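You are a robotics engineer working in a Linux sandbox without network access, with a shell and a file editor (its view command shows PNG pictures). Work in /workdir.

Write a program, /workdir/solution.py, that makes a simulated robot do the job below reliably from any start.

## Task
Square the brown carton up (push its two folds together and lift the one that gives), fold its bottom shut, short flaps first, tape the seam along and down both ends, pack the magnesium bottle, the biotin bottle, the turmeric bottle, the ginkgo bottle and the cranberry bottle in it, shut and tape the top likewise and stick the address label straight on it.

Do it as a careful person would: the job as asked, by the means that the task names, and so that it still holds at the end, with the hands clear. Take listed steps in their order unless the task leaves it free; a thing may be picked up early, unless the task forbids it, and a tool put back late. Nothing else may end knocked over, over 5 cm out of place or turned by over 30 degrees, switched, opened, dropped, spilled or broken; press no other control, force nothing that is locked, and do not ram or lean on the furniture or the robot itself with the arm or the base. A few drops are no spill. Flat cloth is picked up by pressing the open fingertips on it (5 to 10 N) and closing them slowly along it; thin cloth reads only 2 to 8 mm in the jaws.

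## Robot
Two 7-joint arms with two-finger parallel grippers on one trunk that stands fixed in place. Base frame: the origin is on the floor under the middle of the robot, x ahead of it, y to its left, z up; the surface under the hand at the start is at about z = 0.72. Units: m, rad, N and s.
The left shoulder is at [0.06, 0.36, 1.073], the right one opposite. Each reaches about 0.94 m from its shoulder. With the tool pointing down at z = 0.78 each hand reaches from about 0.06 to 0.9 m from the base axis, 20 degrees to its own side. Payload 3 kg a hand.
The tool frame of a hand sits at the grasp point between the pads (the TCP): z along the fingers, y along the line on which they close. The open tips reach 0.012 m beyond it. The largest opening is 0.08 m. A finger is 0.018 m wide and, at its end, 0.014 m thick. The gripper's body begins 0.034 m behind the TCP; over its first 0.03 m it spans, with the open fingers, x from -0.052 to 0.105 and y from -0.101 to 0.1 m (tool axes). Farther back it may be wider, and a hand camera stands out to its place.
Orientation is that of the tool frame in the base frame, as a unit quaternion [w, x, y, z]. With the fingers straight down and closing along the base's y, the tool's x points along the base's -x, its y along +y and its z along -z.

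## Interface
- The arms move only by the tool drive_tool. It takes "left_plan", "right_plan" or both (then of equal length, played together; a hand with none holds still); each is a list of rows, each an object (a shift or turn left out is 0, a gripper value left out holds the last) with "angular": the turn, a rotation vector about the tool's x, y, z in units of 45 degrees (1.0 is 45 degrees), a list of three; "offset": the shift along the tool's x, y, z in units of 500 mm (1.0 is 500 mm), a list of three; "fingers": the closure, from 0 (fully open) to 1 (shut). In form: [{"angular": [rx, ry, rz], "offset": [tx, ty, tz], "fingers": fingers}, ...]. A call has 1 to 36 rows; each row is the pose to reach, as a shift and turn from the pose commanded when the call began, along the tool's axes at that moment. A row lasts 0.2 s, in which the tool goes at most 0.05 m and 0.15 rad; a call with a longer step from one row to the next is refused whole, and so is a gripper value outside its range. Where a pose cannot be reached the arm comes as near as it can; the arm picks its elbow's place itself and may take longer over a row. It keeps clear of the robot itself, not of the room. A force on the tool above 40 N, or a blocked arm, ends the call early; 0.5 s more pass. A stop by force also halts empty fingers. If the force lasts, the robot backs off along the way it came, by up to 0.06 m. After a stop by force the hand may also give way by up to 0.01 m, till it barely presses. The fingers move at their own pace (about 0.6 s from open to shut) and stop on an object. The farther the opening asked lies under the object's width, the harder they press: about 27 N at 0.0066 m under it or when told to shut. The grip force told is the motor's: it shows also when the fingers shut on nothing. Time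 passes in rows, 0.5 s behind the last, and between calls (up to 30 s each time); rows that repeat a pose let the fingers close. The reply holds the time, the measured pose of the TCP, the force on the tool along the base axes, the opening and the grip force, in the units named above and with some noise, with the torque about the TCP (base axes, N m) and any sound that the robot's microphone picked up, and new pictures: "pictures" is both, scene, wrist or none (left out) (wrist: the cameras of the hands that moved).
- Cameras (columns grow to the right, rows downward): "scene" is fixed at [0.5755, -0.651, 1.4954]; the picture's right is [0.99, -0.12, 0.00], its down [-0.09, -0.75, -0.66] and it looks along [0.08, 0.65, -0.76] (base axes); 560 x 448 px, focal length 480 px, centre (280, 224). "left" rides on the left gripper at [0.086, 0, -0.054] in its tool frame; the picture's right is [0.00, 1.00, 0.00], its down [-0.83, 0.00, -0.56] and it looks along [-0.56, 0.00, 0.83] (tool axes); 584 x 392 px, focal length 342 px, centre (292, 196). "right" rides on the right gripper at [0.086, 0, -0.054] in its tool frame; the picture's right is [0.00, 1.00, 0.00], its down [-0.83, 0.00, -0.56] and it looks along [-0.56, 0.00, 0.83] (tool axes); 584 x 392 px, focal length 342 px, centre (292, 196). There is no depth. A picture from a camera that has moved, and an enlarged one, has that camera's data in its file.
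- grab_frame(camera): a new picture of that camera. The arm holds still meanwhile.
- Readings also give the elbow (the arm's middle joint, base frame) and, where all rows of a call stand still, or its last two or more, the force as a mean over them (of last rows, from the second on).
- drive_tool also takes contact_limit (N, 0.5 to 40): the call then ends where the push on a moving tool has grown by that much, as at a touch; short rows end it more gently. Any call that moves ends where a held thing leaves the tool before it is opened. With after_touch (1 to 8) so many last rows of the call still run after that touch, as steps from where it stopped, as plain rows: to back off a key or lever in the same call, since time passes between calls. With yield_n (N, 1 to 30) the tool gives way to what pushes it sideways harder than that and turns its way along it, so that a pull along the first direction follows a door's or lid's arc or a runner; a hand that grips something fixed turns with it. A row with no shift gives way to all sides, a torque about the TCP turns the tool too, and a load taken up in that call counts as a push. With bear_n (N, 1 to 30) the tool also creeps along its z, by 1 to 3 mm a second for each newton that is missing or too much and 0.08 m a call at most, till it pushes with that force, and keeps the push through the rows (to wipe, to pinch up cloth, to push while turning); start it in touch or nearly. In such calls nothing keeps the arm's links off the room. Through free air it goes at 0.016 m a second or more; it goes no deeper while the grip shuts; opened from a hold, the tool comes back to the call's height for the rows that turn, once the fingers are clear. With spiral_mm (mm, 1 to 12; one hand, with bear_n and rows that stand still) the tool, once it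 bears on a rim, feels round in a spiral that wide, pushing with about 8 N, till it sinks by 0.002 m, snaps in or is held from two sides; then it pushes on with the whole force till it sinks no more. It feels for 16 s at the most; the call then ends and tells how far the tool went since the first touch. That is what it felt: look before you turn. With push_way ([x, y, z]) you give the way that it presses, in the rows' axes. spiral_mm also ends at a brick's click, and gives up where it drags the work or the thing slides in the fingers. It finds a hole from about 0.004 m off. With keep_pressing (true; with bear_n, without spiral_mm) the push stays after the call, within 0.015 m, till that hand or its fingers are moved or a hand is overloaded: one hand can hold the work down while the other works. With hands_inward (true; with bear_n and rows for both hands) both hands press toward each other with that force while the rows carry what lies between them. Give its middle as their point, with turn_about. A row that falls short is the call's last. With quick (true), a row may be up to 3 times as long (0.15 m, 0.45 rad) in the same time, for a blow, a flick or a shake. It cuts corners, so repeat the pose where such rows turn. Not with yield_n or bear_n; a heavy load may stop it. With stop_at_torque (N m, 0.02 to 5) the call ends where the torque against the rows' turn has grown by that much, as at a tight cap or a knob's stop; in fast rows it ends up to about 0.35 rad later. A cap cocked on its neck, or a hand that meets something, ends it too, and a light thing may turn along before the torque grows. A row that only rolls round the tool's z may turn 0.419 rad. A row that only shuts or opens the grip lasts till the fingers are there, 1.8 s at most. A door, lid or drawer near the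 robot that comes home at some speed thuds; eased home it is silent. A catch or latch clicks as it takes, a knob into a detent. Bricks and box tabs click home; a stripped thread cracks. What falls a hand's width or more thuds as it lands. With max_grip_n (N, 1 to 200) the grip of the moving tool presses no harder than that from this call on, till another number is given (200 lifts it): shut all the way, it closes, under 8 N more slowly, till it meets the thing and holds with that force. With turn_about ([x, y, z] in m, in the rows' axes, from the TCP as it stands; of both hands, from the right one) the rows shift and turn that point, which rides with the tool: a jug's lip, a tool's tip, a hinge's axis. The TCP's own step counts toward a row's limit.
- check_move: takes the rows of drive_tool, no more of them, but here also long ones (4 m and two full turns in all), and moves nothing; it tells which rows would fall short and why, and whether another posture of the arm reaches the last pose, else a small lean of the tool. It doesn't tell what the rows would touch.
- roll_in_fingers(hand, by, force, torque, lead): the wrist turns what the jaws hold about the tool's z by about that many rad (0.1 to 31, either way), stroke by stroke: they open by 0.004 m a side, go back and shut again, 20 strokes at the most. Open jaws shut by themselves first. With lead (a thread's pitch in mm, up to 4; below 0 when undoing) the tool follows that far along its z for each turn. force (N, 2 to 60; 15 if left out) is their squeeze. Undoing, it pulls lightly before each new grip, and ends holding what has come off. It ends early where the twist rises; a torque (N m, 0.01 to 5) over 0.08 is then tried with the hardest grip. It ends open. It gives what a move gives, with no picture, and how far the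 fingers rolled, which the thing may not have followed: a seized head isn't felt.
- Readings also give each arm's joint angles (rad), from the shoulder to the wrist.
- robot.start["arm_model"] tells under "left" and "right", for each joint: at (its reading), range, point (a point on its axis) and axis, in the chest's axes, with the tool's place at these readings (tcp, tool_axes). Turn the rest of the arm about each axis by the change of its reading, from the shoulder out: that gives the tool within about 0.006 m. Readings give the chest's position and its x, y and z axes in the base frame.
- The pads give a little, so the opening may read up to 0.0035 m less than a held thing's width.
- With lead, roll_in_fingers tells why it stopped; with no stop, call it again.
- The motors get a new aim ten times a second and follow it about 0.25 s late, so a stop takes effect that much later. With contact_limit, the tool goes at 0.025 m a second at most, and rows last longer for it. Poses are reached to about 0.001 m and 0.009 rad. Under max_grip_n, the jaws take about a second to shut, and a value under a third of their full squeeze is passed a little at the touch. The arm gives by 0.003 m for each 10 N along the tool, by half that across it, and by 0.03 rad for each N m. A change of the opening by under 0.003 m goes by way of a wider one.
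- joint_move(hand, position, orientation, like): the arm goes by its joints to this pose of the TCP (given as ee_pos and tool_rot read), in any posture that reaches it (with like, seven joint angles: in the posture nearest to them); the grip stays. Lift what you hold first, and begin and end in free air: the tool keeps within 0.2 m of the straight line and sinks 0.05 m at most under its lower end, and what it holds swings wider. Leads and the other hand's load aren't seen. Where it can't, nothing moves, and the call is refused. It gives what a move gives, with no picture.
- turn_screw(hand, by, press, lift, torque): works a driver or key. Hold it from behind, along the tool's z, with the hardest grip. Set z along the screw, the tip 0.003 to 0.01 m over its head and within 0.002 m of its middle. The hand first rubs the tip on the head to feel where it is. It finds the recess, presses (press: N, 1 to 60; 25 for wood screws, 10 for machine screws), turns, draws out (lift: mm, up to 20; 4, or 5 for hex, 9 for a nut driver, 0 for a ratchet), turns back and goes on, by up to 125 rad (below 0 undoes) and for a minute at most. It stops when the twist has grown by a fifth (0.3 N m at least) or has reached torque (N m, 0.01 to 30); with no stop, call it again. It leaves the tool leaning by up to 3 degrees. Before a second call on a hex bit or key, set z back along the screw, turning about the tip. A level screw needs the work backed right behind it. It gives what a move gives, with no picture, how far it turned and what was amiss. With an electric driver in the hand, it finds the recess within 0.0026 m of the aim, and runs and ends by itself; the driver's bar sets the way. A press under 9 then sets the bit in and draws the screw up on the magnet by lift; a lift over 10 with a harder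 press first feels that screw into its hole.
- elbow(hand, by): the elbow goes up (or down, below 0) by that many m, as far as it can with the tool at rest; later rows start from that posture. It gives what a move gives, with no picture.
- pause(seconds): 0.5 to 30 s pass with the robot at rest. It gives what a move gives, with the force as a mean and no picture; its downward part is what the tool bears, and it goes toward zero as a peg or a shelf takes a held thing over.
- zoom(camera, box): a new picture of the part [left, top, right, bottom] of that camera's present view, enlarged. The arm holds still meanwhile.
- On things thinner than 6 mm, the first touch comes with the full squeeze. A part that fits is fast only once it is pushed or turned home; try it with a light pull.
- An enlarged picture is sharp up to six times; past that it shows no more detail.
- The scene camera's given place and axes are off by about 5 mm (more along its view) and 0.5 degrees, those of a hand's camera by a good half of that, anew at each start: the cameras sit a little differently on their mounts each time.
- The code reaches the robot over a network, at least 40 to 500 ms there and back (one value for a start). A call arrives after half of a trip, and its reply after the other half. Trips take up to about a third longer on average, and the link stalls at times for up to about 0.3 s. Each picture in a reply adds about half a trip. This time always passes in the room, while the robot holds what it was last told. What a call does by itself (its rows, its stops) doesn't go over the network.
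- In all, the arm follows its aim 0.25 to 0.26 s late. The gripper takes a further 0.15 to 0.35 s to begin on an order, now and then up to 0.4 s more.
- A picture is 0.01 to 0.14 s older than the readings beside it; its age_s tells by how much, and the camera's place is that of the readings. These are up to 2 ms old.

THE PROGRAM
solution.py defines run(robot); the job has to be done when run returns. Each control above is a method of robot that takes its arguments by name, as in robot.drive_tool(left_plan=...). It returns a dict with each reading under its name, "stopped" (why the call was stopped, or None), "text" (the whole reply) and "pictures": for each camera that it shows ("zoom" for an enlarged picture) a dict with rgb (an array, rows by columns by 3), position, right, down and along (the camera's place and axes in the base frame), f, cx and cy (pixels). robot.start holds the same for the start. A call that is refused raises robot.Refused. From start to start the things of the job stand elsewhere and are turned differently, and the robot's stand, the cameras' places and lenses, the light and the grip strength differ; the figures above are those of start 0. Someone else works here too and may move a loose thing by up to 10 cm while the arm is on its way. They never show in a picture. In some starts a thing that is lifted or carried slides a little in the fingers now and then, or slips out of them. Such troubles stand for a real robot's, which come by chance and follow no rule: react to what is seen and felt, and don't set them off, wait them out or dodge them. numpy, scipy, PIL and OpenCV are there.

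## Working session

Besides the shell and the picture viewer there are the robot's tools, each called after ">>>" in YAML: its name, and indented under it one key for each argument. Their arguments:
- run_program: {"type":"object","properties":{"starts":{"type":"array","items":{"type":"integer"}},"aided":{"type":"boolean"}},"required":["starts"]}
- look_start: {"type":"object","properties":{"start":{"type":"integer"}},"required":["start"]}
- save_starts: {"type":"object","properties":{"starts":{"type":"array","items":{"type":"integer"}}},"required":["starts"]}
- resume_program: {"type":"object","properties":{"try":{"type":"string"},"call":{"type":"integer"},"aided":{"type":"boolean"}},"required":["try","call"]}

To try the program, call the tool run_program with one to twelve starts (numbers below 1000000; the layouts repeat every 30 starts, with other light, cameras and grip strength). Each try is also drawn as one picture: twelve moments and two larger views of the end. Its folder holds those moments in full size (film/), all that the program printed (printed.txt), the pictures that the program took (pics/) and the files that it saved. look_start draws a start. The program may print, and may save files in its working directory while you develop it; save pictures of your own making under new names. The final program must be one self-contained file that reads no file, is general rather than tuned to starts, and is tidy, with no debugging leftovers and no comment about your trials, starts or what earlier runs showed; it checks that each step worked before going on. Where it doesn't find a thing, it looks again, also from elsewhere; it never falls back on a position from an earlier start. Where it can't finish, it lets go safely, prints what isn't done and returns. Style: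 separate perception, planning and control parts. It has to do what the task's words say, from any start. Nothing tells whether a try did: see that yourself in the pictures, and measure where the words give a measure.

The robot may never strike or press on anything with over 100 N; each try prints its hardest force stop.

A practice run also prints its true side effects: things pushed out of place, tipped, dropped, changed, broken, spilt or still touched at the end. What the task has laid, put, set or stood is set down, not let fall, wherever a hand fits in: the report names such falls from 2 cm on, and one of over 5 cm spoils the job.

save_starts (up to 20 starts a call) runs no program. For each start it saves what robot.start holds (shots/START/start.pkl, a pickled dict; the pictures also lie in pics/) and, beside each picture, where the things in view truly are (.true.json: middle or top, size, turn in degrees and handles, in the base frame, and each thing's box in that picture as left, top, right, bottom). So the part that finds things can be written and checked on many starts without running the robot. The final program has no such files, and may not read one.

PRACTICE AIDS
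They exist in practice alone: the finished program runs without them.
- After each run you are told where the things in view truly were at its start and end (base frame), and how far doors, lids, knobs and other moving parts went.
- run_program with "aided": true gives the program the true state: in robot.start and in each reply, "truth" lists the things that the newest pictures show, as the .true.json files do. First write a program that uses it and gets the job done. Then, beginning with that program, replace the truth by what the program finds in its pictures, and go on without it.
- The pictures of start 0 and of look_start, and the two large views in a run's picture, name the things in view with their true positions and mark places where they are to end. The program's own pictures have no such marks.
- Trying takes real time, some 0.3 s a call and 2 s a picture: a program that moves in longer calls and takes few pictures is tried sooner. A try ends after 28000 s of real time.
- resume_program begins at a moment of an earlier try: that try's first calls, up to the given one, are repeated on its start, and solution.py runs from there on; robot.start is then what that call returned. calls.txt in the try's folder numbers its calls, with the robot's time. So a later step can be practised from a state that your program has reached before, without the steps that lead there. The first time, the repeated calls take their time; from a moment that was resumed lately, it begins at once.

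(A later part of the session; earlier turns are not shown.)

```bash
cd /workdir; cat dev/src/20_planning.py
```

```text
# ======================================================================================== planning
# These functions only compute poses of the hands. Most work in a frame of the carton.

HIGH, CARRY_HEIGHT, CARTON_FLOOR = 1.12, 0.95, TABLE + 0.0075
SHOULDER = {hand: vec(0.06, 0.36 * SIDE[hand]) for hand in HANDS}
CAMERA_IN_TOOL = Pose(vec(0.086, 0, -0.054), axes(vec(-0.56, 0, 0.83), Y))
ROLLER_IN_TOOL, ROLLER_RADIUS = vec(-0.1725, -0.031, 0.003), 0.012

# Arm postures, as joint angles, for the kinds of work.
POSTURES = {
    "down": {"left": (0.3, 0.4, 0.2, 1.8, 0.0, 1.0, 0.5), "right": (0.0, 0.5, 0.0, 1.7, 0.0, 1.0, 0.0)},
    "from the side": {"left": (0.08, 0.46, 0.17, 1.82, 1.38, 1.12, 0.94), "right": (-0.65, 0.51, 0.53, 1.82, 0.99, 1.34, 0.93)},
    "against the sides": {"left": (0.04, 0.66, 0.41, 1.99, 1.78, 0.97, 0.0), "right": (-0.67, 0.64, 0.63, 2.17, 1.27, 1.1, 0.07)},
    "across": {"left": (0.46, 0.77, 0.43, 1.27, -0.32, 1.17, -0.66), "right": (-0.3, 0.7, 0.3, 1.6, 0.2, 1.0, -1.5)},
    "level pinch": {"left": (1.13, 1.08, 0.05, 1.74, -1.98, 1.49, 1.27)},
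    "upright pinch": {"left": (0.86, 0.77, 0.08, 1.86, -2.18, 1.31, -0.45)},
    "forward": {"left": (0.04, 0.8, 0.24, 1.6, -2.0, 0.4, 0.4)},
    "looking back": {"left": (0.5, 0.1, 0.3, 1.9, -0.2, 1.0, 0.5), "right": (-0.1, 0.6, 0.5, 1.4, -0.5, 1.0, -2.6)},
}


def pointing(heading, dip):
    """Fingers level at this heading, then dipped; the hand's camera is on top, and ahead once they point down."""
    return turn(Z, heading) @ turn(Y, dip) @ axes(X, Z)


def from_side(hand, dip):
    return pointing(-90 * SIDE[hand], dip)


def tip_at(point, R, gap=None, edge=0.0):
    """The pose that puts the fingers' end at a point: its edge on the camera's side (1) or the other one (-1)."""
    return Pose(point - R @ vec(0.009 * edge, 0, 0.012), R, gap)


def looking(eye, target):
    """The pose in which the hand's camera is at eye and looks at the target, with the fingers beyond it."""
    along = unit(target - eye)
    return (Pose(eye, axes(along, np.cross(Z, along))) @ CAMERA_IN_TOOL.inverse()).opened(0.08)


def carton_viewpoints(carton, wide):
    middle = carton_frame(carton).p
    back, out = (0.18, 0.33) if wide else (0.22, 0.22)
    height = (1.19 if carton["stance"] == UPSIDE_DOWN else 1.15) + 0.04 * wide
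    return {hand: looking(vec(middle[0] - back, middle[1] + out * SIDE[hand], height), middle) for hand in HANDS}


def side_viewpoint(hand, carton):
    middle = carton_frame(carton).p
    return looking(vec(0.44, middle[1] + 0.38 * SIDE[hand], 1.16), middle)


def seam_viewpoints(carton):
    """From where the right camera sees the seam with its far end, and the left one with its near end."""
    rim = rim_frame(carton)
    return {"right": rim @ Pose(vec(0.17, -0.04, 0.12), pointing(0, 72), 0.08),
            "left": looking(rim.point(vec(-0.27, 0.1, 0.24)), rim.point(vec(-0.03, 0, -0.02)))}


def viewpoints(hand, near):
    """Places for a camera with what to look at: around the place where a thing was, then all over the table."""
    targets = [vec(near["x"], near["y"], TABLE)] if near else []
    targets += [vec(0.75, y * SIDE[hand], TABLE) for y in (0.38, 0.15, -0.05)]
    return [(vec(min(target[0] - 0.22, 0.64), target[1] + aside, 1.1), target) for target in targets for aside in (0.1, -0.1)]


def within(frame, path):
    return [frame @ pose for pose in path]


def half_turned(carton):
    """The same standing carton, described from its other end."""
    flaps = dict(zip(FLAPS, (carton[name] for name in FLAPS[2:] + FLAPS[:2])))
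    return {**carton, **flaps, "yaw": wrap(carton["yaw"] + 180)}


def astray(thing, goal, reach, angle):
    return np.hypot(thing["x"] - goal["x"], thing["y"] - goal["y"]) > reach or abs(wrap(thing["yaw"] - goal["yaw"])) > angle


def carry_frames(carton, goal, lift=0.0, count=12):
    """Frames of the carton on its way to the goal frame, its lowest corner so far above the table."""
    start = carton_frame(carton)
    corners, spin = start.local(np.vstack(carton_shape(carton))), rotation_between(start.R, goal.R)
    frames = []
    for k in np.linspace(0, 1, count + 1):
        frame = Pose(start.p + k * (goal.p - start.p), start.R @ Rotation.from_rotvec(k * spin).as_matrix())
        frames.append(frame.moved((TABLE + lift - frame.point(corners)[:, 2].min()) * Z))
    return frames + [goal]


def flap_pinch(carton, goal):
    """In the carton's frame: the left hand pinching the more upright long flap, to slide the carton to the goal."""
    name = "left" if abs(carton["left"]) < abs(carton["right"]) + 10 else "right"
    out, z = on_flap(carton[name], 0.059, SIDE_WALL, 0)
    midway = carton["yaw"] + wrap(goal["yaw"] - carton["yaw"]) / 2
    heading = min((0, 180), key=lambda turned: abs(wrap(turned + midway - 80)))
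    return Pose(vec(0, SIDE[name] * out, WALL / 2 + z), pointing(heading, 90), 0.03)


# ------------------------------------------------------------------------------- room on the table

def flat_spot(table_edge, bottles):
    """Where the flat carton is squared up: its bottom flaps out over the table's edge, clear of the bottles."""
    x = table_edge + 0.083
    nearest = min([place["y"] for place in bottles.values() if place["x"] < x + 0.17], default=1.0)
    return {"x": x, "y": min(-0.1, nearest - 0.215), "yaw": 0.0}


def standing_spot(table_edge, bottles, stance, folded):
    """Where the squared carton stands: across for folding its bottom in, lengthwise for all that follows."""
    nearest = min([place["y"] for place in bottles.values() if place["x"] < table_edge + 0.24], default=1.0)
    y = min(-0.122, nearest - 0.19)
    if stance == UPRIGHT:
        return {"x": table_edge + 0.083, "y": y, "yaw": 0.0}
    return {"x": table_edge + 0.112, "y": y, "yaw": 0.0} if folded else {"x": table_edge + 0.134, "y": y, "yaw": -90.0}


def out_of_reach(place):
    """Whether a bottle is too far off to be packed from there."""
    return np.linalg.norm(vec(place["x"], place["y"]) - SHOULDER["left"]) > 0.81


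def in_the_way(place):
    """Whether a bottle is where the carton will be handled, or out of reach."""
    return place["y"] < 0.06 or out_of_reach(place)


def bottle_spot(others, bare, table_edge, near):
    """A place on the bare table, to the left of the carton, that is well away from the other bottles."""
    x, y = np.meshgrid(MAP_X, MAP_Y, indexing="ij")
    apart = np.min([np.hypot(x - place["x"], y - place["y"]) for place in others] + [np.full(x.shape, 0.08)], axis=0)
    fitting = (x > table_edge + 0.045) & (x < 0.78) & (y > 0.11) & (y < 0.28)
    off = np.hypot(x - np.clip(near["x"], table_edge + 0.12, 0.75), y - np.clip(near["y"], 0.14, 0.24))
    return best_place((fitting * (0.1 + apart + 0.05 * bare - 0.2 * off))[None])[0]


def gun_spot(gun, carton, goal):
    """The nearest place at which the tape gun is clear of the flat carton's way and of the fingers at its fold."""
    outline = np.vstack([ring(GUN_ROLL_RADIUS, GUN_ROLL, 24), patch((-0.155, 0), (0.0, 0.0))]) @ np.eye(2, 3)
    frames = [place_of({name: carton[name] + k * (goal[name] - carton[name]) for name in goal}) for k in (0.4, 0.6, 0.8, 1)]

    def clear(place):
        for frame in frames:
            x, y, _ = frame.local(place_of(place).point(outline)).T
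            if np.any((np.abs(x) < 0.14) & (y > -0.265) | (np.abs(x) < 0.04) & (y > -0.3)):
                return False
        return True

    shifts = sorted(patch((0, 0.08), (-0.08, 0), 0.005), key=np.linalg.norm)
    places = [{**gun, "x": gun["x"] + dx, "y": gun["y"] + dy} for dx, dy in shifts]
    return next((place for place in places if clear(place)), places[-1])


# ------------------------------------------------------------------------------------ squaring up
# In the place of the lying carton: the middle of the wall on the table, z from the table's top.

def left_fold_pose(y, z, lean):
    return tip_at(vec(0, y, z), pointing(-90, 90 - lean), 0.0, 1)


def right_fold_pose(y, z, lean):
    return tip_at(vec(0, y, z), pointing(90, 90 - lean), 0.0, 1)


def folds_at(corner, left_fold, force):
    """The fingertips at both folds with the carton opened so far, squeezing with about this force."""
    lean = np.interp(corner, (20, 50), (7, 28))
    height = max(0.0037, 0.018 * sin(lean) + 0.0015)
    left = left_fold - 0.5 * (height - 0.0037) * cos(corner) / sin(corner) - 0.0006 * force
    right = left_fold - LENGTH - WIDTH * cos(corner) + 0.0006 * force
    return left_fold_pose(left, height, lean), right_fold_pose(right, 0.0075 + WIDTH * sin(corner), 10)


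def overbend_pose(corner):
    """The right fingertip on the rising wall."""
    radius, sag = np.interp(corner, (90, 110), (WIDTH, 0.135)), np.interp(corner, (90, 110), (0.015, 0))
    return right_fold_pose(-LENGTH / 2 - radius * cos(corner) - CARD * sin(corner),
                           CARD + radius * sin(corner) - CARD * cos(corner) - sag, 0)


LYING_PINCH = Pose(vec(-0.112, -0.034, 0.002), axes(X, Y))


# --------------------------------------------------------------------------------------- the flaps
# In the rim's frame.

def on_flap(angle, radius, wall, proud=CARD):
    """How far out from the middle and how high a point of a flap's outer face is."""
    return wall - radius * sin(angle) + proud * cos(angle), radius * cos(angle) + proud * sin(angle)


def pinch_fold(hand, deep):
    """Fold a short flap down with one finger and, holding it, draw the far long flap over it with the other.

    The carton stands across, and the frame's x points to that long flap. The light carton stays where it is because
    the long flap is squeezed toward the finger that presses. A deep fold needs the flap to lean inward already.
    Gives the ways in, down, shut and out.
    """
    side = SIDE[hand]
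    inset = 0.092 if deep else 0.056

    def pose(out, z, roll=30, gap=0.08):
        R = turn(Y, -roll) @ from_side(hand, 14)
        return tip_at(vec(SIDE_WALL - inset, side * out, z), R, gap, -1).moved((gap / 2 + 0.014) * vec(cos(roll), 0, sin(roll)))

    arc = [on_flap(angle, 0.033, END_WALL) for angle in np.linspace(0, 90, 10)]
    out, low = END_WALL - 0.033, -0.0095
    if deep:
        stages = [(30, 0.076), (30, 0.072), (30, 0.068), (30, 0.064), (30, 0.06), (29, 0.056), (28, 0.052), (26, 0.048),
                  (24, 0.044)] + [(roll, 0.04) for roll in range(21, -1, -3)]
    else:
        stages = [(30, gap) for gap in np.arange(0.076, 0.015, -0.004)]
    shut = [pose(out, low, *stage) for stage in stages + stages[-2:2:-1]]
    return ([pose(arc[0][0] + back, arc[0][1] - SHORT_DROP) for back in (0.05, 0.015)],
            [pose(y, z - SHORT_DROP) for y, z in arc] + [pose(out, low)], shut,
            [pose(out, 0.008, gap=0.064), pose(END_WALL + 0.04, 0.008, gap=0.064)])


def long_flap_push(hand, angle):
    """Both fingertips of a hand against a standing long flap."""
    out, z = on_flap(angle, 0.048, SIDE_WALL)
    return tip_at(vec(0, SIDE[hand] * (out + 0.018 * max(0, sin(30 - angle))), z), from_side(hand, 30), 0.07, -1)


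def long_flap_spread(hand, angle):
    """The shut fingers inside a long flap that is bent outward so far."""
    side = SIDE[hand]
    R = pointing(90 * side, 90 + np.interp(angle, (40, 70), (15, 0)))
    return tip_at(vec(0, side * (WIDTH / 2 + 0.058 * sin(angle)), 0.058 * cos(angle)), R, 0.0, np.clip((90 - angle) / 17, -1, 1))


def long_flap_lift(hand, angle, x, gap):
    """The fingertips under a long flap that lies spread, and behind it as it is brought up and over."""
    R = from_side(hand, np.interp(angle, (-90, 0, 60), (20, 25, 35)))
    normal = vec(0, SIDE[hand] * cos(angle), sin(angle))
    out, z = on_flap(angle, 0.055, SIDE_WALL, CARD + 0.009 * abs(R[:, 0] @ normal))
    return tip_at(vec(x, SIDE[hand] * out, z), R, gap)


def short_flap_push(hand, end, angle, gap, radius):
    """The hand's finger behind the short flap at the far (1) or near (-1) end."""
    out, z = on_flap(angle, np.interp(angle, (30, 90), (0.06, radius)), END_WALL)
    return tip_at(vec(end * out + max(gap / 2, 0.014), SIDE[hand] * 0.04, z - SHORT_DROP), from_side(hand, 40), gap, -1)


def seam_hold(x, y, z):
    """The left hand astride the seam, a finger on each long flap."""
    return tip_at(vec(x, y, z), pointing(180, 110), 0.08, 1)


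def seam_sweep(angle):
    """The left hand bringing the left long flap down with its left finger, to end astride the seam."""
    out, z = on_flap(angle, np.interp(angle, (0, 90), (0.055, 0.037)), SIDE_WALL)
    return seam_hold(-0.05, out - 0.04, z)


def side_hold(z):
    """The left hand on the left long flap, out of the tape's way."""
    return tip_at(vec(0, 0.058, z), from_side("left", 25), 0.08, -1)


def side_squeeze(hand, clearance):
    """In the frame of the carton upside down: fingertips on a long wall, placed for tipping it over."""
    point = vec(-0.06, SIDE[hand] * (WIDTH / 2 + CARD + clearance), 0.029)
    return tip_at(point, turn(Y, -40) @ from_side(hand, 12), 0.04, 1)


# ------------------------------------------------------------------------------------------ taping
# In the frame of the lid's middle, seen in its plane of x and z.

def gun_pose(x, z, slant):
    """The roller at this point, the gun hanging straight down or slanted with its handle toward the robot."""
    R = turn(Y, -slant) @ np.column_stack([Z, X, Y])
    return Pose(vec(x, 0, z) - R @ ROLLER_IN_TOOL, R)


class TapePoint(NamedTuple):
    """The roller's middle, the direction (from x toward z) in which the carton bears it, the gun's slant, the force."""
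    x: float
    z: float
    bearing: float
    slant: float
    force: float

    @property
    def normal(self):
        return vec(cos(self.bearing), 0, sin(self.bearing))

    @property
    def give(self):
        """How far the arm yields there for each newton."""
        lever = np.linalg.norm(np.cross(gun_pose(0, 0, self.slant).p, self.normal))
        return 0.00025 + 0.022 * lever ** 2


def tape_path():
    """Up the far wall; round onto the seam; along the seam, clear of the ledge at its end, and down the near wall."""
    end, r, k, clear = LENGTH / 2 + CARD, ROLLER_RADIUS, 0.004, 0.006

    def corner(x, radius, bearings, slant, force):
        return [TapePoint(x + radius * cos(b), -k + radius * sin(b), b, slant, force) for b in bearings]

    up = [TapePoint(end + r, z, 0, 0, 5.5) for z in (-0.048, -0.048, -0.04, -0.03, -0.02, -0.011)]
    onto = (corner(end - k, r + k, (2, 20, 40, 60, 80), 0, 5.5)
            + [TapePoint(x, r, 90, 0, 7) for x in (0.098, 0.09, 0.075, 0.06, 0.045)])
    along = ([TapePoint(x, r, 90, np.interp(-x, (-0.045, 0.09), (0, 70)), 7) for x in np.linspace(0.045, -0.1, 9)]
             + corner(k - end, r + k + clear, (110, 135, 160), 70, 0) + [TapePoint(-end - r - clear, -0.01, 180, 70, 0)]
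             + [TapePoint(-end - r, z, 180, 70, 6) for z in (-0.01, -0.015, -0.022, -0.03, -0.04, -0.05)])
    return up, onto, along


# ------------------------------------------------------------------------------- bottles and label

# Places in the carton, in the order of packing: x, y, the hand's turn, and its lean away from the short flap.
PACKING = {"magnesium": (0.0, 0.0, -45, 0), "biotin": (-0.05, -0.028, -180, 8), "turmeric": (-0.05, 0.029, -180, 8),
           "ginkgo": (0.05, -0.029, 0, 8), "cranberry": (0.05, 0.029, 0, 8)}


def cap_grip(bottle, place, R):
    return Pose(vec(place["x"], place["y"], TABLE + bottle.height - 0.001), R)


def reaching(place):
    """How the left hand is turned to take a bottle from above; for a far one it points outward, camera up."""
    dx, dy = vec(place["x"], place["y"]) - SHOULDER["left"]
    distance = np.hypot(dx, dy)
    if distance < 0.78:
        return DOWN
    return pointing(np.degrees(np.arctan2(dy, dx)), np.interp(distance, (0.78, 0.83, 0.87), (80, 68, 58)))


def packing_turn(place, yaw):
    """How much of its turn for the place in the carton the hand can make before it takes the bottle."""
    distance = np.linalg.norm(vec(place["x"], place["y"]) - SHOULDER["left"])
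    return yaw if distance < 0.74 else max(yaw, -45)


RAISED_HEADING, RAISED_DIP = -105, 20

# The gripper's body, camera, wrist and half open fingers, each by two opposite corners in the tool's frame.
GRIPPER = np.array([((-0.034, -0.102, -0.11), (0.034, 0.102, -0.034)), ((0.0, -0.04, -0.1), (0.105, 0.04, -0.034)),
                    ((-0.052, -0.052, -0.3), (0.052, 0.052, -0.034)), ((-0.009, -0.042, -0.034), (0.009, 0.042, 0.012))])


def cloud(shape):
    """Points scattered through the solids of a shape."""
    random = np.random.default_rng(0)
    return np.vstack([random.dirichlet(np.full(len(solid), 1.2 / len(solid)), 300) @ solid for solid in shape])


def room(hand, pose, points):
    """How far the gripper keeps from these points, from the table and from the end of its arm's reach."""
    local = pose.local(points)[:, None]
    lowest = min(pose.point(block(*part.T))[:, 2].min() for part in GRIPPER)
    stretch = np.linalg.norm(pose.point(-0.21 * Z) - vec(*SHOULDER[hand], 1.073))
    return min(np.maximum(GRIPPER[:, 0] - local, local - GRIPPER[:, 1]).max(2).min(), lowest - TABLE + 0.004, 0.795 - stretch)


def roomiest(poses, firm, yielding):
    """The left hand's pose that keeps best clear of things, and of the firm ones at any rate; the first of equals."""
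    def merit(pose):
        least = [min(room("left", pose, points), 0.008) for points in (firm, yielding)]
        return least[0] + 0.05 * least[1] if least[0] > -0.002 else -1.0

    best = max(poses, key=merit)
    return best if merit(best) > -1 else None


def lying_grips(bottle, place, by_cap):
    """Grips on a lying bottle, the plainest first. One on its cap has the camera on that side, to end on top."""
    leans = [(0, 90 + RAISED_DIP)] if by_cap else [(heading, dip) for dip in (90, 75, 105, 60, 45) for heading in (180, 0)]
    along = bottle.height / 2 - 0.007 if by_cap else -0.008
    return [place_of(place, TABLE + bottle.width / 2) @ Pose(vec(along, 0, 0.001 + 0.0003 * abs(roll)), turn(X, roll) @ pointing(*lean))
            for roll in (0, 10, -10, 20, -20) for lean in leans]


def raised_grips(bottle):
    """Where the hand may end when it has stood a bottle up, holding its cap from the side."""
    return [Pose(vec(x, y, TABLE + bottle.height - 0.007), pointing(RAISED_HEADING, RAISED_DIP))
            for y in (0.16, 0.13, 0.2) for x in (0.68, 0.65, 0.72, 0.62)]


def raising_way(grip, end, height, wrist_roll):
    """Carry the lying bottle at this height, turn it the way that the wrist's last joint allows, and tip it upright."""
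    heading = np.degrees(np.arctan2(grip.R[0, 1], -grip.R[1, 1]))
    swing = wrap(RAISED_HEADING - heading)
    swing += 360 * (swing < 0 and wrist_roll < 0)
    over = Pose(vec(end.p[0], end.p[1], height), pointing(heading, 90 + RAISED_DIP))
    turning = [over._replace(R=turn(Z, k * swing) @ over.R) for k in np.linspace(0, 1, 5)]
    tipping = [Pose(end.p, pointing(RAISED_HEADING, dip)).at_height(max(height, end.p[2] + 0.012))
               for dip in (90 + RAISED_DIP - 20, RAISED_DIP)]
    return [grip.moved(0.01 * Z), grip.moved(0.3 * (end.p - grip.p)).at_height(height), *turning, *tipping]


def end_for_end(bottle, place):
    """The lying bottle with its band in the same place, and its cap at the other end."""
    x, y, _ = place_of(place).point(-0.18 * bottle.height * X)
    return {**place, "x": x, "y": y, "yaw": wrap(place["yaw"] + 180)}


def label_hand(dip):
    """Fingers pointing ahead and dipped, one above the other."""
    return axes(vec(cos(dip), 0, -sin(dip)), Y)


def label_pinch(label):
    """The pads close on the label's free end, in a plane through the line where it leaves the feeder."""
    R = label_hand(32)
    bend = vec(0.038 - LABEL_LENGTH / 2, 0, 0)
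    return place_of(label, label["z"]) @ Pose(bend - 0.034 * R[:, 2], R, 0.05)


def label_lay(slope, dip):
    """In the lid's frame: the label's far end rests on the lid and the label rises from there to the fingers."""
    R = label_hand(dip)
    return Pose(vec(0.05 - 0.075 * cos(slope), -0.03, 0.075 * sin(slope)) - 0.034 * R[:, 2], R)
```

```bash
cd /workdir; cat dev/src/30_control.py; sed -n 1,330p dev/src/40_job.py
```

```text
# ========================================================================================= control


class Trouble(Exception):
    """A move did not go as planned; the step may be tried again."""


class GiveUp(Exception):
    """The job cannot be finished."""


class Arms:
    """Drives the two arms along poses given in the base frame."""

    def __init__(self, robot):
        self.robot = robot
        self.reply = robot.start
        self.aim = {hand: self.pose(hand) for hand in HANDS}
        self.sounds = []

    def pose(self, hand):
        w, x, y, z = self.reply[hand + "_tool_rot"]
        return Pose(np.array(self.reply[hand + "_ee_pos"], float), Rotation.from_quat([x, y, z, w]).as_matrix())

    def gap(self, hand):
        return self.reply[hand + "_finger_gap"]

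    def force(self, hand):
        return np.array(self.reply.get(hand + "_mean force", self.reply[hand + "_wrist_force"]), float)

    def move(self, step=0.04, swing=0.12, **arguments):
        """Lead one hand or both through their waypoints, in rows of at most step m and swing rad.

        Tells whether a touch that was asked for (contact_limit) ended the move.
        """
        ways = {hand: arguments.pop(hand) for hand in HANDS if hand in arguments}
        ways = {hand: [way] if isinstance(way, Pose) else list(way) for hand, way in ways.items()}
        rows = {hand: [] for hand in ways}
        here = dict(self.aim)
        for goals in zip(*ways.values()):
            legs = {hand: (here[hand], goal, rotation_between(here[hand].R, goal.R)) for hand, goal in zip(ways, goals)}
            count = max(max(np.linalg.norm(goal.p - start.p) / step, np.linalg.norm(spin) / swing)
                        for start, goal, spin in legs.values())
            count = max(1, int(np.ceil(count - 1e-6)))
            for hand, (start, goal, spin) in legs.items():
                rows[hand] += [Pose(start.p + k * (goal.p - start.p),
                                    start.R @ Rotation.from_rotvec(k * spin).as_matrix(), goal.gap)
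                               for k in np.arange(1, count + 1) / count]
                here[hand] = goal
        total = len(next(iter(rows.values())))
        return any(self._drive({hand: row[i:i + 36] for hand, row in rows.items()}, arguments)
                   for i in range(0, total, 36))

    def _drive(self, rows, options):
        plans = {hand + "_plan": [self._row(hand, pose) for pose in poses] for hand, poses in rows.items()}
        self.reply = self.robot.drive_tool(**plans, **options)
        self.sounds += [line for line in self.reply["text"].splitlines() if line.startswith("heard")]
        stopped = self.reply["stopped"]
        short = [hand for hand in rows if hand + " hand out of reach" in self.reply["text"]]
        for hand, poses in rows.items():
            led_astray = stopped or hand in short or "bear_n" in options
            self.aim[hand] = self.pose(hand) if led_astray else poses[-1].opened(None)
        if stopped:
            if "contact_limit" in options and "as much as was asked" in stopped:
                return True
            raise Trouble(stopped)
        for hand in short:
            if np.linalg.norm(self.aim[hand].p - rows[hand][-1].p) > 0.015:
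                raise Trouble(f"the {hand} hand does not reach its goal")
        return False

    def _row(self, hand, pose):
        start = self.aim[hand]
        row = {"offset": (start.local(pose.p) / 0.5).tolist(),
               "angular": (rotation_between(start.R, pose.R) / (np.pi / 4)).tolist()}
        if pose.gap is not None:
            row["fingers"] = float(np.clip(1 - pose.gap / 0.08, 0, 1))
        return row

    def shift(self, hand, shift, **options):
        return self.move(**{hand: self.aim[hand].moved(shift)}, **options)

    def grip(self, hand, gap, force=200):
        self.move(**{hand: self.aim[hand].opened(gap)}, max_grip_n=force)
        return self.gap(hand)

    def press(self, hand, force, rows=5):
        """Bear straight down with this force and keep doing so while the other hand works."""
        here = self.aim[hand]
        self.move(**{hand: [here] * rows}, bear_n=force, push_way=(-Z @ here.R).tolist(), keep_pressing=True)

    def heard(self, sound):
        """Whether there was such a sound since this was last asked."""
        sounds, self.sounds = self.sounds, []
        return any(sound in line for line in sounds)

    def lean_on(self, hand, way, force):
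        """Set a hand down gently at the end of its way, and keep bearing down there."""
        self.move(**{hand: way[:-1] + [way[-1].moved(0.018 * Z)]})
        self.move(**{hand: way[-1].moved(-0.002 * Z)}, step=0.005, contact_limit=6)
        self.press(hand, force, 8)

    def weigh(self, hand, seconds=0.6):
        self.reply = self.robot.pause(seconds=seconds)
        return self.force(hand)

    def settle(self, **goals):
        """Go to these poses and take out what the arms miss them by; gives what had to be added to each."""
        self.move(**goals, step=0.005)
        for _ in range(2):
            self.move(**{hand: self.aim[hand].moved(0.7 * (goal.p - self.pose(hand).p)) for hand, goal in goals.items()})
        return {hand: self.aim[hand].p - goal.p for hand, goal in goals.items()}

    def rise(self, height):
        """Lift the hands that are lower than this."""
        low = {hand: pose.at_height(height) for hand, pose in self.aim.items() if pose.p[2] < height - 0.005}
        if low:
            self.move(**low)

    def repose(self, hand, pose, posture):
        """Go to a pose in free air by the joints, ending near the named posture."""
        x, y, z, w = Rotation.from_matrix(pose.R).as_quat().tolist()
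        try:
            self.reply = self.robot.joint_move(hand=hand, position=pose.p.tolist(), orientation=[w, x, y, z],
                                               like=list(POSTURES[posture][hand]))
        except self.robot.Refused as refusal:
            raise Trouble(str(refusal)) from refusal
        self.aim[hand] = self.pose(hand)

    def picture(self, hand):
        return self.robot.grab_frame(camera=hand)["pictures"][hand]



class Roller:
    """Leads the roller of the tape gun, which the right hand holds, over the carton by feel."""

    def __init__(self, arms, lid, shift):
        self.arms, self.lid, self.shift = arms, lid, shift
        self.weight = None

    def pose(self, x, z, slant):
        return self.lid @ gun_pose(x, z, slant) @ self.shift.inverse()

    def place(self, hand_pose):
        return self.lid.local((hand_pose @ self.shift).point(ROLLER_IN_TOOL))

    def meet_wall(self, point):
        """Touch the far wall at this point; gives the trim, by which the hand has to be led off its plan."""
        arms = self.arms
        self.weight = arms.weigh("right", 1.0)
        miss = self.place(arms.pose("right")) - self.place(arms.aim["right"])
        if not arms.move(right=self.pose(point.x - 0.018, point.z, 0), step=0.003, contact_limit=2):
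            raise Trouble("the tape gun did not meet the carton")
        return vec(self.place(arms.pose("right"))[0] - point.x, 0, 0) - miss

    def follow(self, path, trim):
        """Roll along the path, mending the trim by the force with which the carton bears the roller."""
        first_trim = trim
        for point in path:
            on_a_face = point.force > 0 and point.bearing % 90 == 0
            for _ in range(7):
                sunk = trim - point.give * point.force * point.normal
                self.arms.move(right=self.pose(point.x, point.z, point.slant).moved(self.lid.R @ sunk), step=0.008, swing=0.06)
                excess = (self.arms.force("right") - self.weight) @ self.lid.R @ point.normal - point.force
                too_light = on_a_face and point.force + excess < 4.7
                may_sink = point.force > 0 and (first_trim - trim) @ point.normal < 0.022
                trim = trim + point.normal * np.clip((1.2 if too_light else 0.5) * point.give * excess, -0.002 * may_sink, 0.002)
                if not (too_light and may_sink):
                    break
            if on_a_face and point.force + excess < 1.5:
                raise Trouble("the roller has lost the carton")
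        return trim
# ========================================================================================= the job


class Job:
    """Looks at the carton, does the step that its state calls for, and looks again to see what came of it."""
    TRIES = 6

    def __init__(self, robot):
        self.arms = Arms(robot)
        self.cameras = {hand: Camera(hand) for hand in HANDS}
        self.carton = None
        self.expected = []
        self.table_edge = None
        self.bare_table = None
        self.bottles = {}
        self.gun = self.gun_home = self.gun_seat = self.label = None
        self.in_hand = dict.fromkeys(HANDS)
        self.taken_at = None
        self.sealed = set()
        self.packed = []
        self.labelled = False
        self.tries = Counter()

    def run(self):
        self.survey()
        self.work()

    def work(self):
        while True:
            try:
                self.look()
                step = self.next_step()
                if step is None:
                    return
                self.tries[step.__name__, self.carton["stance"]] += 1
                if self.tries[step.__name__, self.carton["stance"]] > self.TRIES:
                    raise GiveUp(f"the step '{step.__name__.replace('_', ' ')}' does not succeed")
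                step()
            except Trouble as trouble:
                print("Trying again:", trouble)
                self.tries["trouble"] += 1
                if self.tries["trouble"] > 12:
                    raise GiveUp(str(trouble)) from trouble
                self.back_off()

    def next_step(self):
        carton = self.carton
        less, more = sorted((carton["left"], carton["right"]))
        if carton["stance"] == LYING:
            if any(in_the_way(place) for place in self.bottles.values()):
                return self.make_room
            opened = carton["corner"] > 12
            if astray(carton, self.spot(), 0.009 + 0.025 * opened, 3 + 2 * opened) or carton["x"] > self.table_edge + 0.094:
                return self.draw_near
            return self.square_up if opened else self.push_folds
        if carton["stance"] == UPSIDE_DOWN:
            if "bottom" in self.sealed:
                return self.tip_over
            if less > 30:
                return self.seal
            if astray(carton, self.spot(), 0.025, 8):
                return self.slide
            return self.fold_bottom_in if more < 38 else self.fold_bottom_shut
        if carton["stance"] == ON_END:
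            return self.stand_upright
        if "top" in self.sealed:
            return None if self.labelled else self.stick_label
        if len(self.packed) < len(BOTTLES):
            if more > -70:
                return self.slide if not self.packed and more > -20 and astray(carton, self.spot(), 0.012, 5) else self.spread_flaps
            return self.pack
        if min(carton["far"], carton["near"]) > 55:
            return self.seal if less > 30 else self.shut_top
        return self.shut_top if more < -60 else self.spread_flaps

    def spot(self):
        """Where the carton belongs for the work that is due."""
        carton = self.carton
        if carton["stance"] == LYING:
            return flat_spot(self.table_edge, self.bottles)
        return standing_spot(self.table_edge, self.bottles, carton["stance"], max(carton["left"], carton["right"]) >= 38)

    # ------------------------------------------------------------------------------------- looking

    def view(self, hand):
        hands = {name: self.arms.pose(name).opened(self.arms.gap(name)) for name in HANDS}
        return View(self.arms.picture(hand), self.cameras[hand], hands)

    def views_from(self, **poses):
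        self.arms.move(**poses)
        return [self.view(hand) for hand in poses]

    def seek(self, name, find, hand, near):
        """Look for a thing from one place after another, beginning where it is thought to be."""
        views = []
        for eye, target in viewpoints(hand, near):
            self.come(hand, looking(eye, target), "down")
            views = views[-1:] + [self.view(hand)]
            found = find(views) if len(views) > 1 else None
            if found:
                return found
        raise GiveUp(f"the {name} is nowhere to be seen")

    def survey(self):
        front = self.views_from(left=Pose(vec(0.52, 0.1, 1.08), DOWN, 0.08), right=Pose(vec(0.5, -0.24, 1.08), DOWN, 0.08))
        above = self.views_from(left=Pose(vec(0.7, 0.1, 1.07), pointing(90, 90)), right=Pose(vec(0.7, -0.4, 1.07), pointing(-90, 90)))
        carton = find_flat_carton(front) or find_flat_carton(above)
        if carton is None:
            raise GiveUp("the flat carton is nowhere to be seen")
        self.carton = calibrate(self.cameras, carton, front + above)
        left = front[:1] + self.views_from(left=Pose(vec(0.7, 0.32, 1.05), pointing(90, 90)))
        self.table_edge = find_table_edge(above + left[1:])
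        self.bare_table = bare_table(left)
        self.label = find_label(left, LABEL_ON_FEEDER, np.arange(-60, 61, 4))
        self.gun = self.gun_home = find_gun([front[1], above[1]]) or self.seek("tape gun", find_gun, "right", None)
        for bottle in BOTTLES:
            self.bottles[bottle.name] = find_bottle(left, bottle) or self.seek_bottle(bottle, None)

    def seek_bottle(self, bottle, near):
        return self.seek(bottle.name + " bottle", lambda views: find_bottle(views, bottle), "left", near)

    def look(self):
        """Find the carton anew with both cameras, from a second pair of places if the first leaves doubt."""
        guesses = self.expected + [self.carton]
        self.part_hands()
        for wide in (False, True):
            poses = carton_viewpoints(guesses[0], wide)
            for hand, pose in poses.items():
                self.come(hand, pose, "down")
            if self.recognise([self.view(hand) for hand in HANDS], guesses):
                self.expected = []
                return
        raise Trouble("the carton cannot be made out")

    def recognise(self, views, guesses):
        carton, support = track_carton(views, guesses)
        if support > 0.6:
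            standing = carton["stance"] in (UPSIDE_DOWN, UPRIGHT)
            self.carton = half_turned(carton) if standing and abs(wrap(carton["yaw"] + 45)) > 90 else carton
        return support > 0.6

    def glance(self, *hands):
        """Bring the carton's state up to date from where these hands are; tells how far it has moved."""
        before = self.carton
        if not self.recognise([self.view(hand) for hand in hands], self.expected + [before]):
            raise Trouble("the carton cannot be made out")
        self.expected = []
        return np.hypot(self.carton["x"] - before["x"], self.carton["y"] - before["y"])

    def expect(self, **changes):
        self.expected.insert(0, {**self.carton, **changes})

    # -------------------------------------------------------------------------------------- moving

    def come(self, hand, pose, posture):
        """Bring a hand through the free air to a pose, by its joints if it has to turn far."""
        arms = self.arms
        if np.linalg.norm(rotation_between(arms.aim[hand].R, pose.R)) > 0.9:
            arms.repose(hand, pose.at_height(max(pose.p[2], HIGH - 0.04)), posture)
        arms.move(**{hand: [pose.at_height(max(pose.p[2], arms.aim[hand].p[2])), pose]})

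    def stand_by(self, hand):
        """Take a hand out of the other's way, to where its camera sees the carton."""
        self.come(hand, side_viewpoint(hand, self.carton), "down")

    def part_hands(self):
        """Lift the hands, and take each to its own side of the carton."""
        self.arms.rise(HIGH - 0.04)
        lacking = {hand: 0.13 - SIDE[hand] * (pose.p[1] - carton_frame(self.carton).p[1]) for hand, pose in self.arms.aim.items()}
        aside = {hand: self.arms.aim[hand].moved(SIDE[hand] * way * Y) for hand, way in lacking.items() if way > 0.02}
        if aside:
            self.arms.move(**aside)

    def back_off(self):
        """Put down or let go of what is held, and take the hands up and away."""
        arms = self.arms
        for hand in HANDS[::-1]:
            for action in (self.unload, self.withdraw):
                try:
                    action(hand)
                except Trouble as trouble:
                    print("While backing off:", trouble)
        arms.rise(HIGH - 0.04)

    def unload(self, hand):
        """Put what the hand holds back where it came from; what it has lost will be sought where the hand is."""
        arms, held = self.arms, self.in_hand[hand]
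        here = dict(zip("xy", arms.aim[hand].p))
        if held == "gun" and arms.gap(hand) > 0.012:
            arms.move(right=[arms.aim[hand].moved(0.02 * Z), arms.aim[hand].at_height(1.17)])
            self.put_gun(self.gun)
        elif held in BOTTLES and arms.gap(hand) > 0.012:
            self.put_bottle(self.taken_at)
        elif held in BOTTLES:
            self.bottles[held.name] = {**self.bottles[held.name], **here}
        self.in_hand[hand] = None

    def withdraw(self, hand):
        arms = self.arms
        here = arms.aim[hand]
        if here.p[2] < HIGH - 0.06:
            if 0.001 < arms.gap(hand) < 0.02:
                arms.grip(hand, 0.03)
            arms.move(**{hand: here.moved(-0.06 * here.R[:, 2])}, step=0.02)

    def pinch(self, pose, posture, approach=0.05):
        """Close the left fingers on a flap."""
        self.come("left", pose.moved(-approach * pose.R[:, 2]), posture)
        self.arms.move(left=pose, step=0.02)
        if not 0.001 < self.arms.grip("left", 0.0) < 0.006:
            raise Trouble("the fingers did not catch the flap")

    def let_go_of_flap(self):
        if self.arms.gap("left") < 0.001:
            raise Trouble("the flap has slipped from the fingers")
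        self.arms.grip("left", 0.03)
        self.arms.shift("left", 0.07 * Z)

    def carry_by_flap(self, *stations):
        """Bring the pinched carton into one stance and place after the other, and let go of it."""
        grip = carton_frame(self.carton).inverse() @ self.arms.aim["left"]
        for start, goal in zip((self.carton, *stations), stations):
            self.expected.insert(0, goal)
            frames = carry_frames(start, carton_frame(goal), 0.003 * (start["stance"] == goal["stance"]))
            self.arms.move(left=[frame @ grip for frame in frames], step=0.02)
        self.let_go_of_flap()

    # ---------------------------------------------------------------------------------- squaring up

    def make_room(self):
        self.stand_by("right")
        for _ in range(3):
            for bottle in BOTTLES:
                if in_the_way(self.bottles[bottle.name]):
                    self.move_bottle_aside(bottle)

    def draw_near(self):
        """Drag the lying carton to the table's edge under two fingertips."""
        arms, goal = self.arms, self.spot()
        aside = gun_spot(self.gun, self.carton, goal)
        if astray(self.gun, aside, 0.002, 1):
            self.stand_by("left")
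            self.take_gun()
            self.put_gun(aside)
            return
        corner = self.carton["corner"]
        touch = tip_at(vec(0, -WIDTH * cos(corner) * (0.5 if corner < 12 else 1), 2 * CARD + WIDTH * sin(corner)), DOWN, 0.08)
        start = place_of(self.carton) @ touch
        self.stand_by("left")
        self.come("right", start.moved(0.03 * Z), "down")
        arms.move(right=start.moved(0.002 * Z), step=0.01)
        arms.move(right=[arms.aim["right"]] * 5, bear_n=6)
        self.expect(**goal)
        arms.move(right=(place_of(goal) @ touch).at_height(arms.aim["right"].p[2]), step=0.01, swing=0.05, bear_n=6)
        arms.shift("right", 0.05 * Z)

    def push_folds(self):
        """Push the two folds together, lift the one that gives, and open the carton till it stays partly open."""
        arms, place = self.arms, place_of(self.carton)
        left, right = LENGTH / 2, -LENGTH / 2 - WIDTH
        starts = {"left": place @ left_fold_pose(left + 0.005, 0.0037, 7), "right": place @ right_fold_pose(right - 0.005, 0.009, 10)}
        for hand, pose in starts.items():
            self.come(hand, pose.at_height(0.95), "down")
        arms.move(**{hand: pose.moved(0.02 * Z) for hand, pose in starts.items()})
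        trim = arms.settle(**starts)
        across = place.R[:, 1]

        def squeeze(inward, lift=0.0):
            arms.move(left=starts["left"].moved(trim["left"] - inward * across),
                      right=starts["right"].moved(trim["right"] + inward * across + lift * Z))
            return (arms.force("left") - arms.force("right")) @ across / 2, (arms.pose("left").p - arms.pose("right").p) @ across

        for inward in np.arange(0.004, 0.015, 0.0012):
            force, span = squeeze(inward)
            if force > 7:
                break
        else:
            raise Trouble("the fingers did not meet the folds")
        for more, lift in ((0.0015, 0.01), (0.003, 0.02), (0.005, 0.02), (0.007, 0.02), (0.009, 0.022)):
            if span - squeeze(inward + more, lift)[1] > 0.0027:
                break
        if span - (arms.pose("left").p - arms.pose("right").p) @ across < 0.0015:
            raise Trouble("the fold did not rise")
        fold = place.local(arms.pose("left").point(vec(0.009, 0, 0.012)))[1]
        path = [folds_at(corner, fold - 0.0004 * (corner - 15), np.interp(corner, (20, 30, 50), (8, 5.5, 3.5)))
                for corner in range(20, 51, 5)]
        self.expect(corner=19.0, y=self.carton["y"] - 0.014)
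        arms.move(**{hand: [(place @ poses[i]).moved(trim[hand]) for poses in path] for i, hand in enumerate(HANDS)},
                  step=0.005, swing=0.03)
        lowered = place @ right_fold_pose(fold - 0.014 - LENGTH - WIDTH * cos(18), CARD + WIDTH * sin(18), 10)
        arms.move(right=lowered, step=0.008)
        arms.move(left=arms.aim["left"].moved(0.005 * across + 0.15 * Z), right=lowered.moved(-0.015 * across))

    def square_up(self):
        """Holding the carton by a flap, bend it past square till it springs back to square; then stand it up."""
        arms, place = self.arms, place_of(self.carton)
        self.stand_by("right")
        self.pinch((place @ LYING_PINCH).opened(0.03), "level pinch", 0.042)
        for _ in range(3):
            corner = self.carton["corner"]
            if corner > 82:
                break
            start = place @ overbend_pose(corner - 1)
            self.come("right", start.moved(-0.02 * place.R[:, 1]), "down")
            self.expect(corner=86.0)
            arms.move(right=[place @ overbend_pose(angle) for angle in np.linspace(corner, 132, 16)], step=0.02)
            for angle in np.arange(133.5, 143, 1.5):
                arms.move(right=place @ overbend_pose(angle))
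                if np.linalg.norm(arms.force("right")) > 5:
                    break
            arms.move(right=[place @ overbend_pose(back) for back in np.linspace(angle, 70, 8)], step=0.02)
            arms.shift("right", -0.03 * place.R[:, 1] + 0.15 * Z)
            self.stand_by("right")
            self.glance("right")
            place = place_of(self.carton)
        if self.carton["corner"] < 78:
            raise Trouble("the carton does not stay square")
        spot = standing_spot(self.table_edge, self.bottles, UPSIDE_DOWN, False)
        self.carry_by_flap(new_carton(UPSIDE_DOWN, **spot, corner=self.carton["corner"]))

    def slide(self):
        """Turn and shift the standing carton by an upright flap."""
        goal = {**self.carton, **self.spot()}
        if goal["left"] >= 38 and self.carton["yaw"] < -45:
            goal["yaw"] = -180.0
        self.stand_by("right")
        self.pinch(carton_frame(self.carton) @ flap_pinch(self.carton, goal), "across")
        self.carry_by_flap(goal)

    # ---------------------------------------------------------------------------------- the bottom
```

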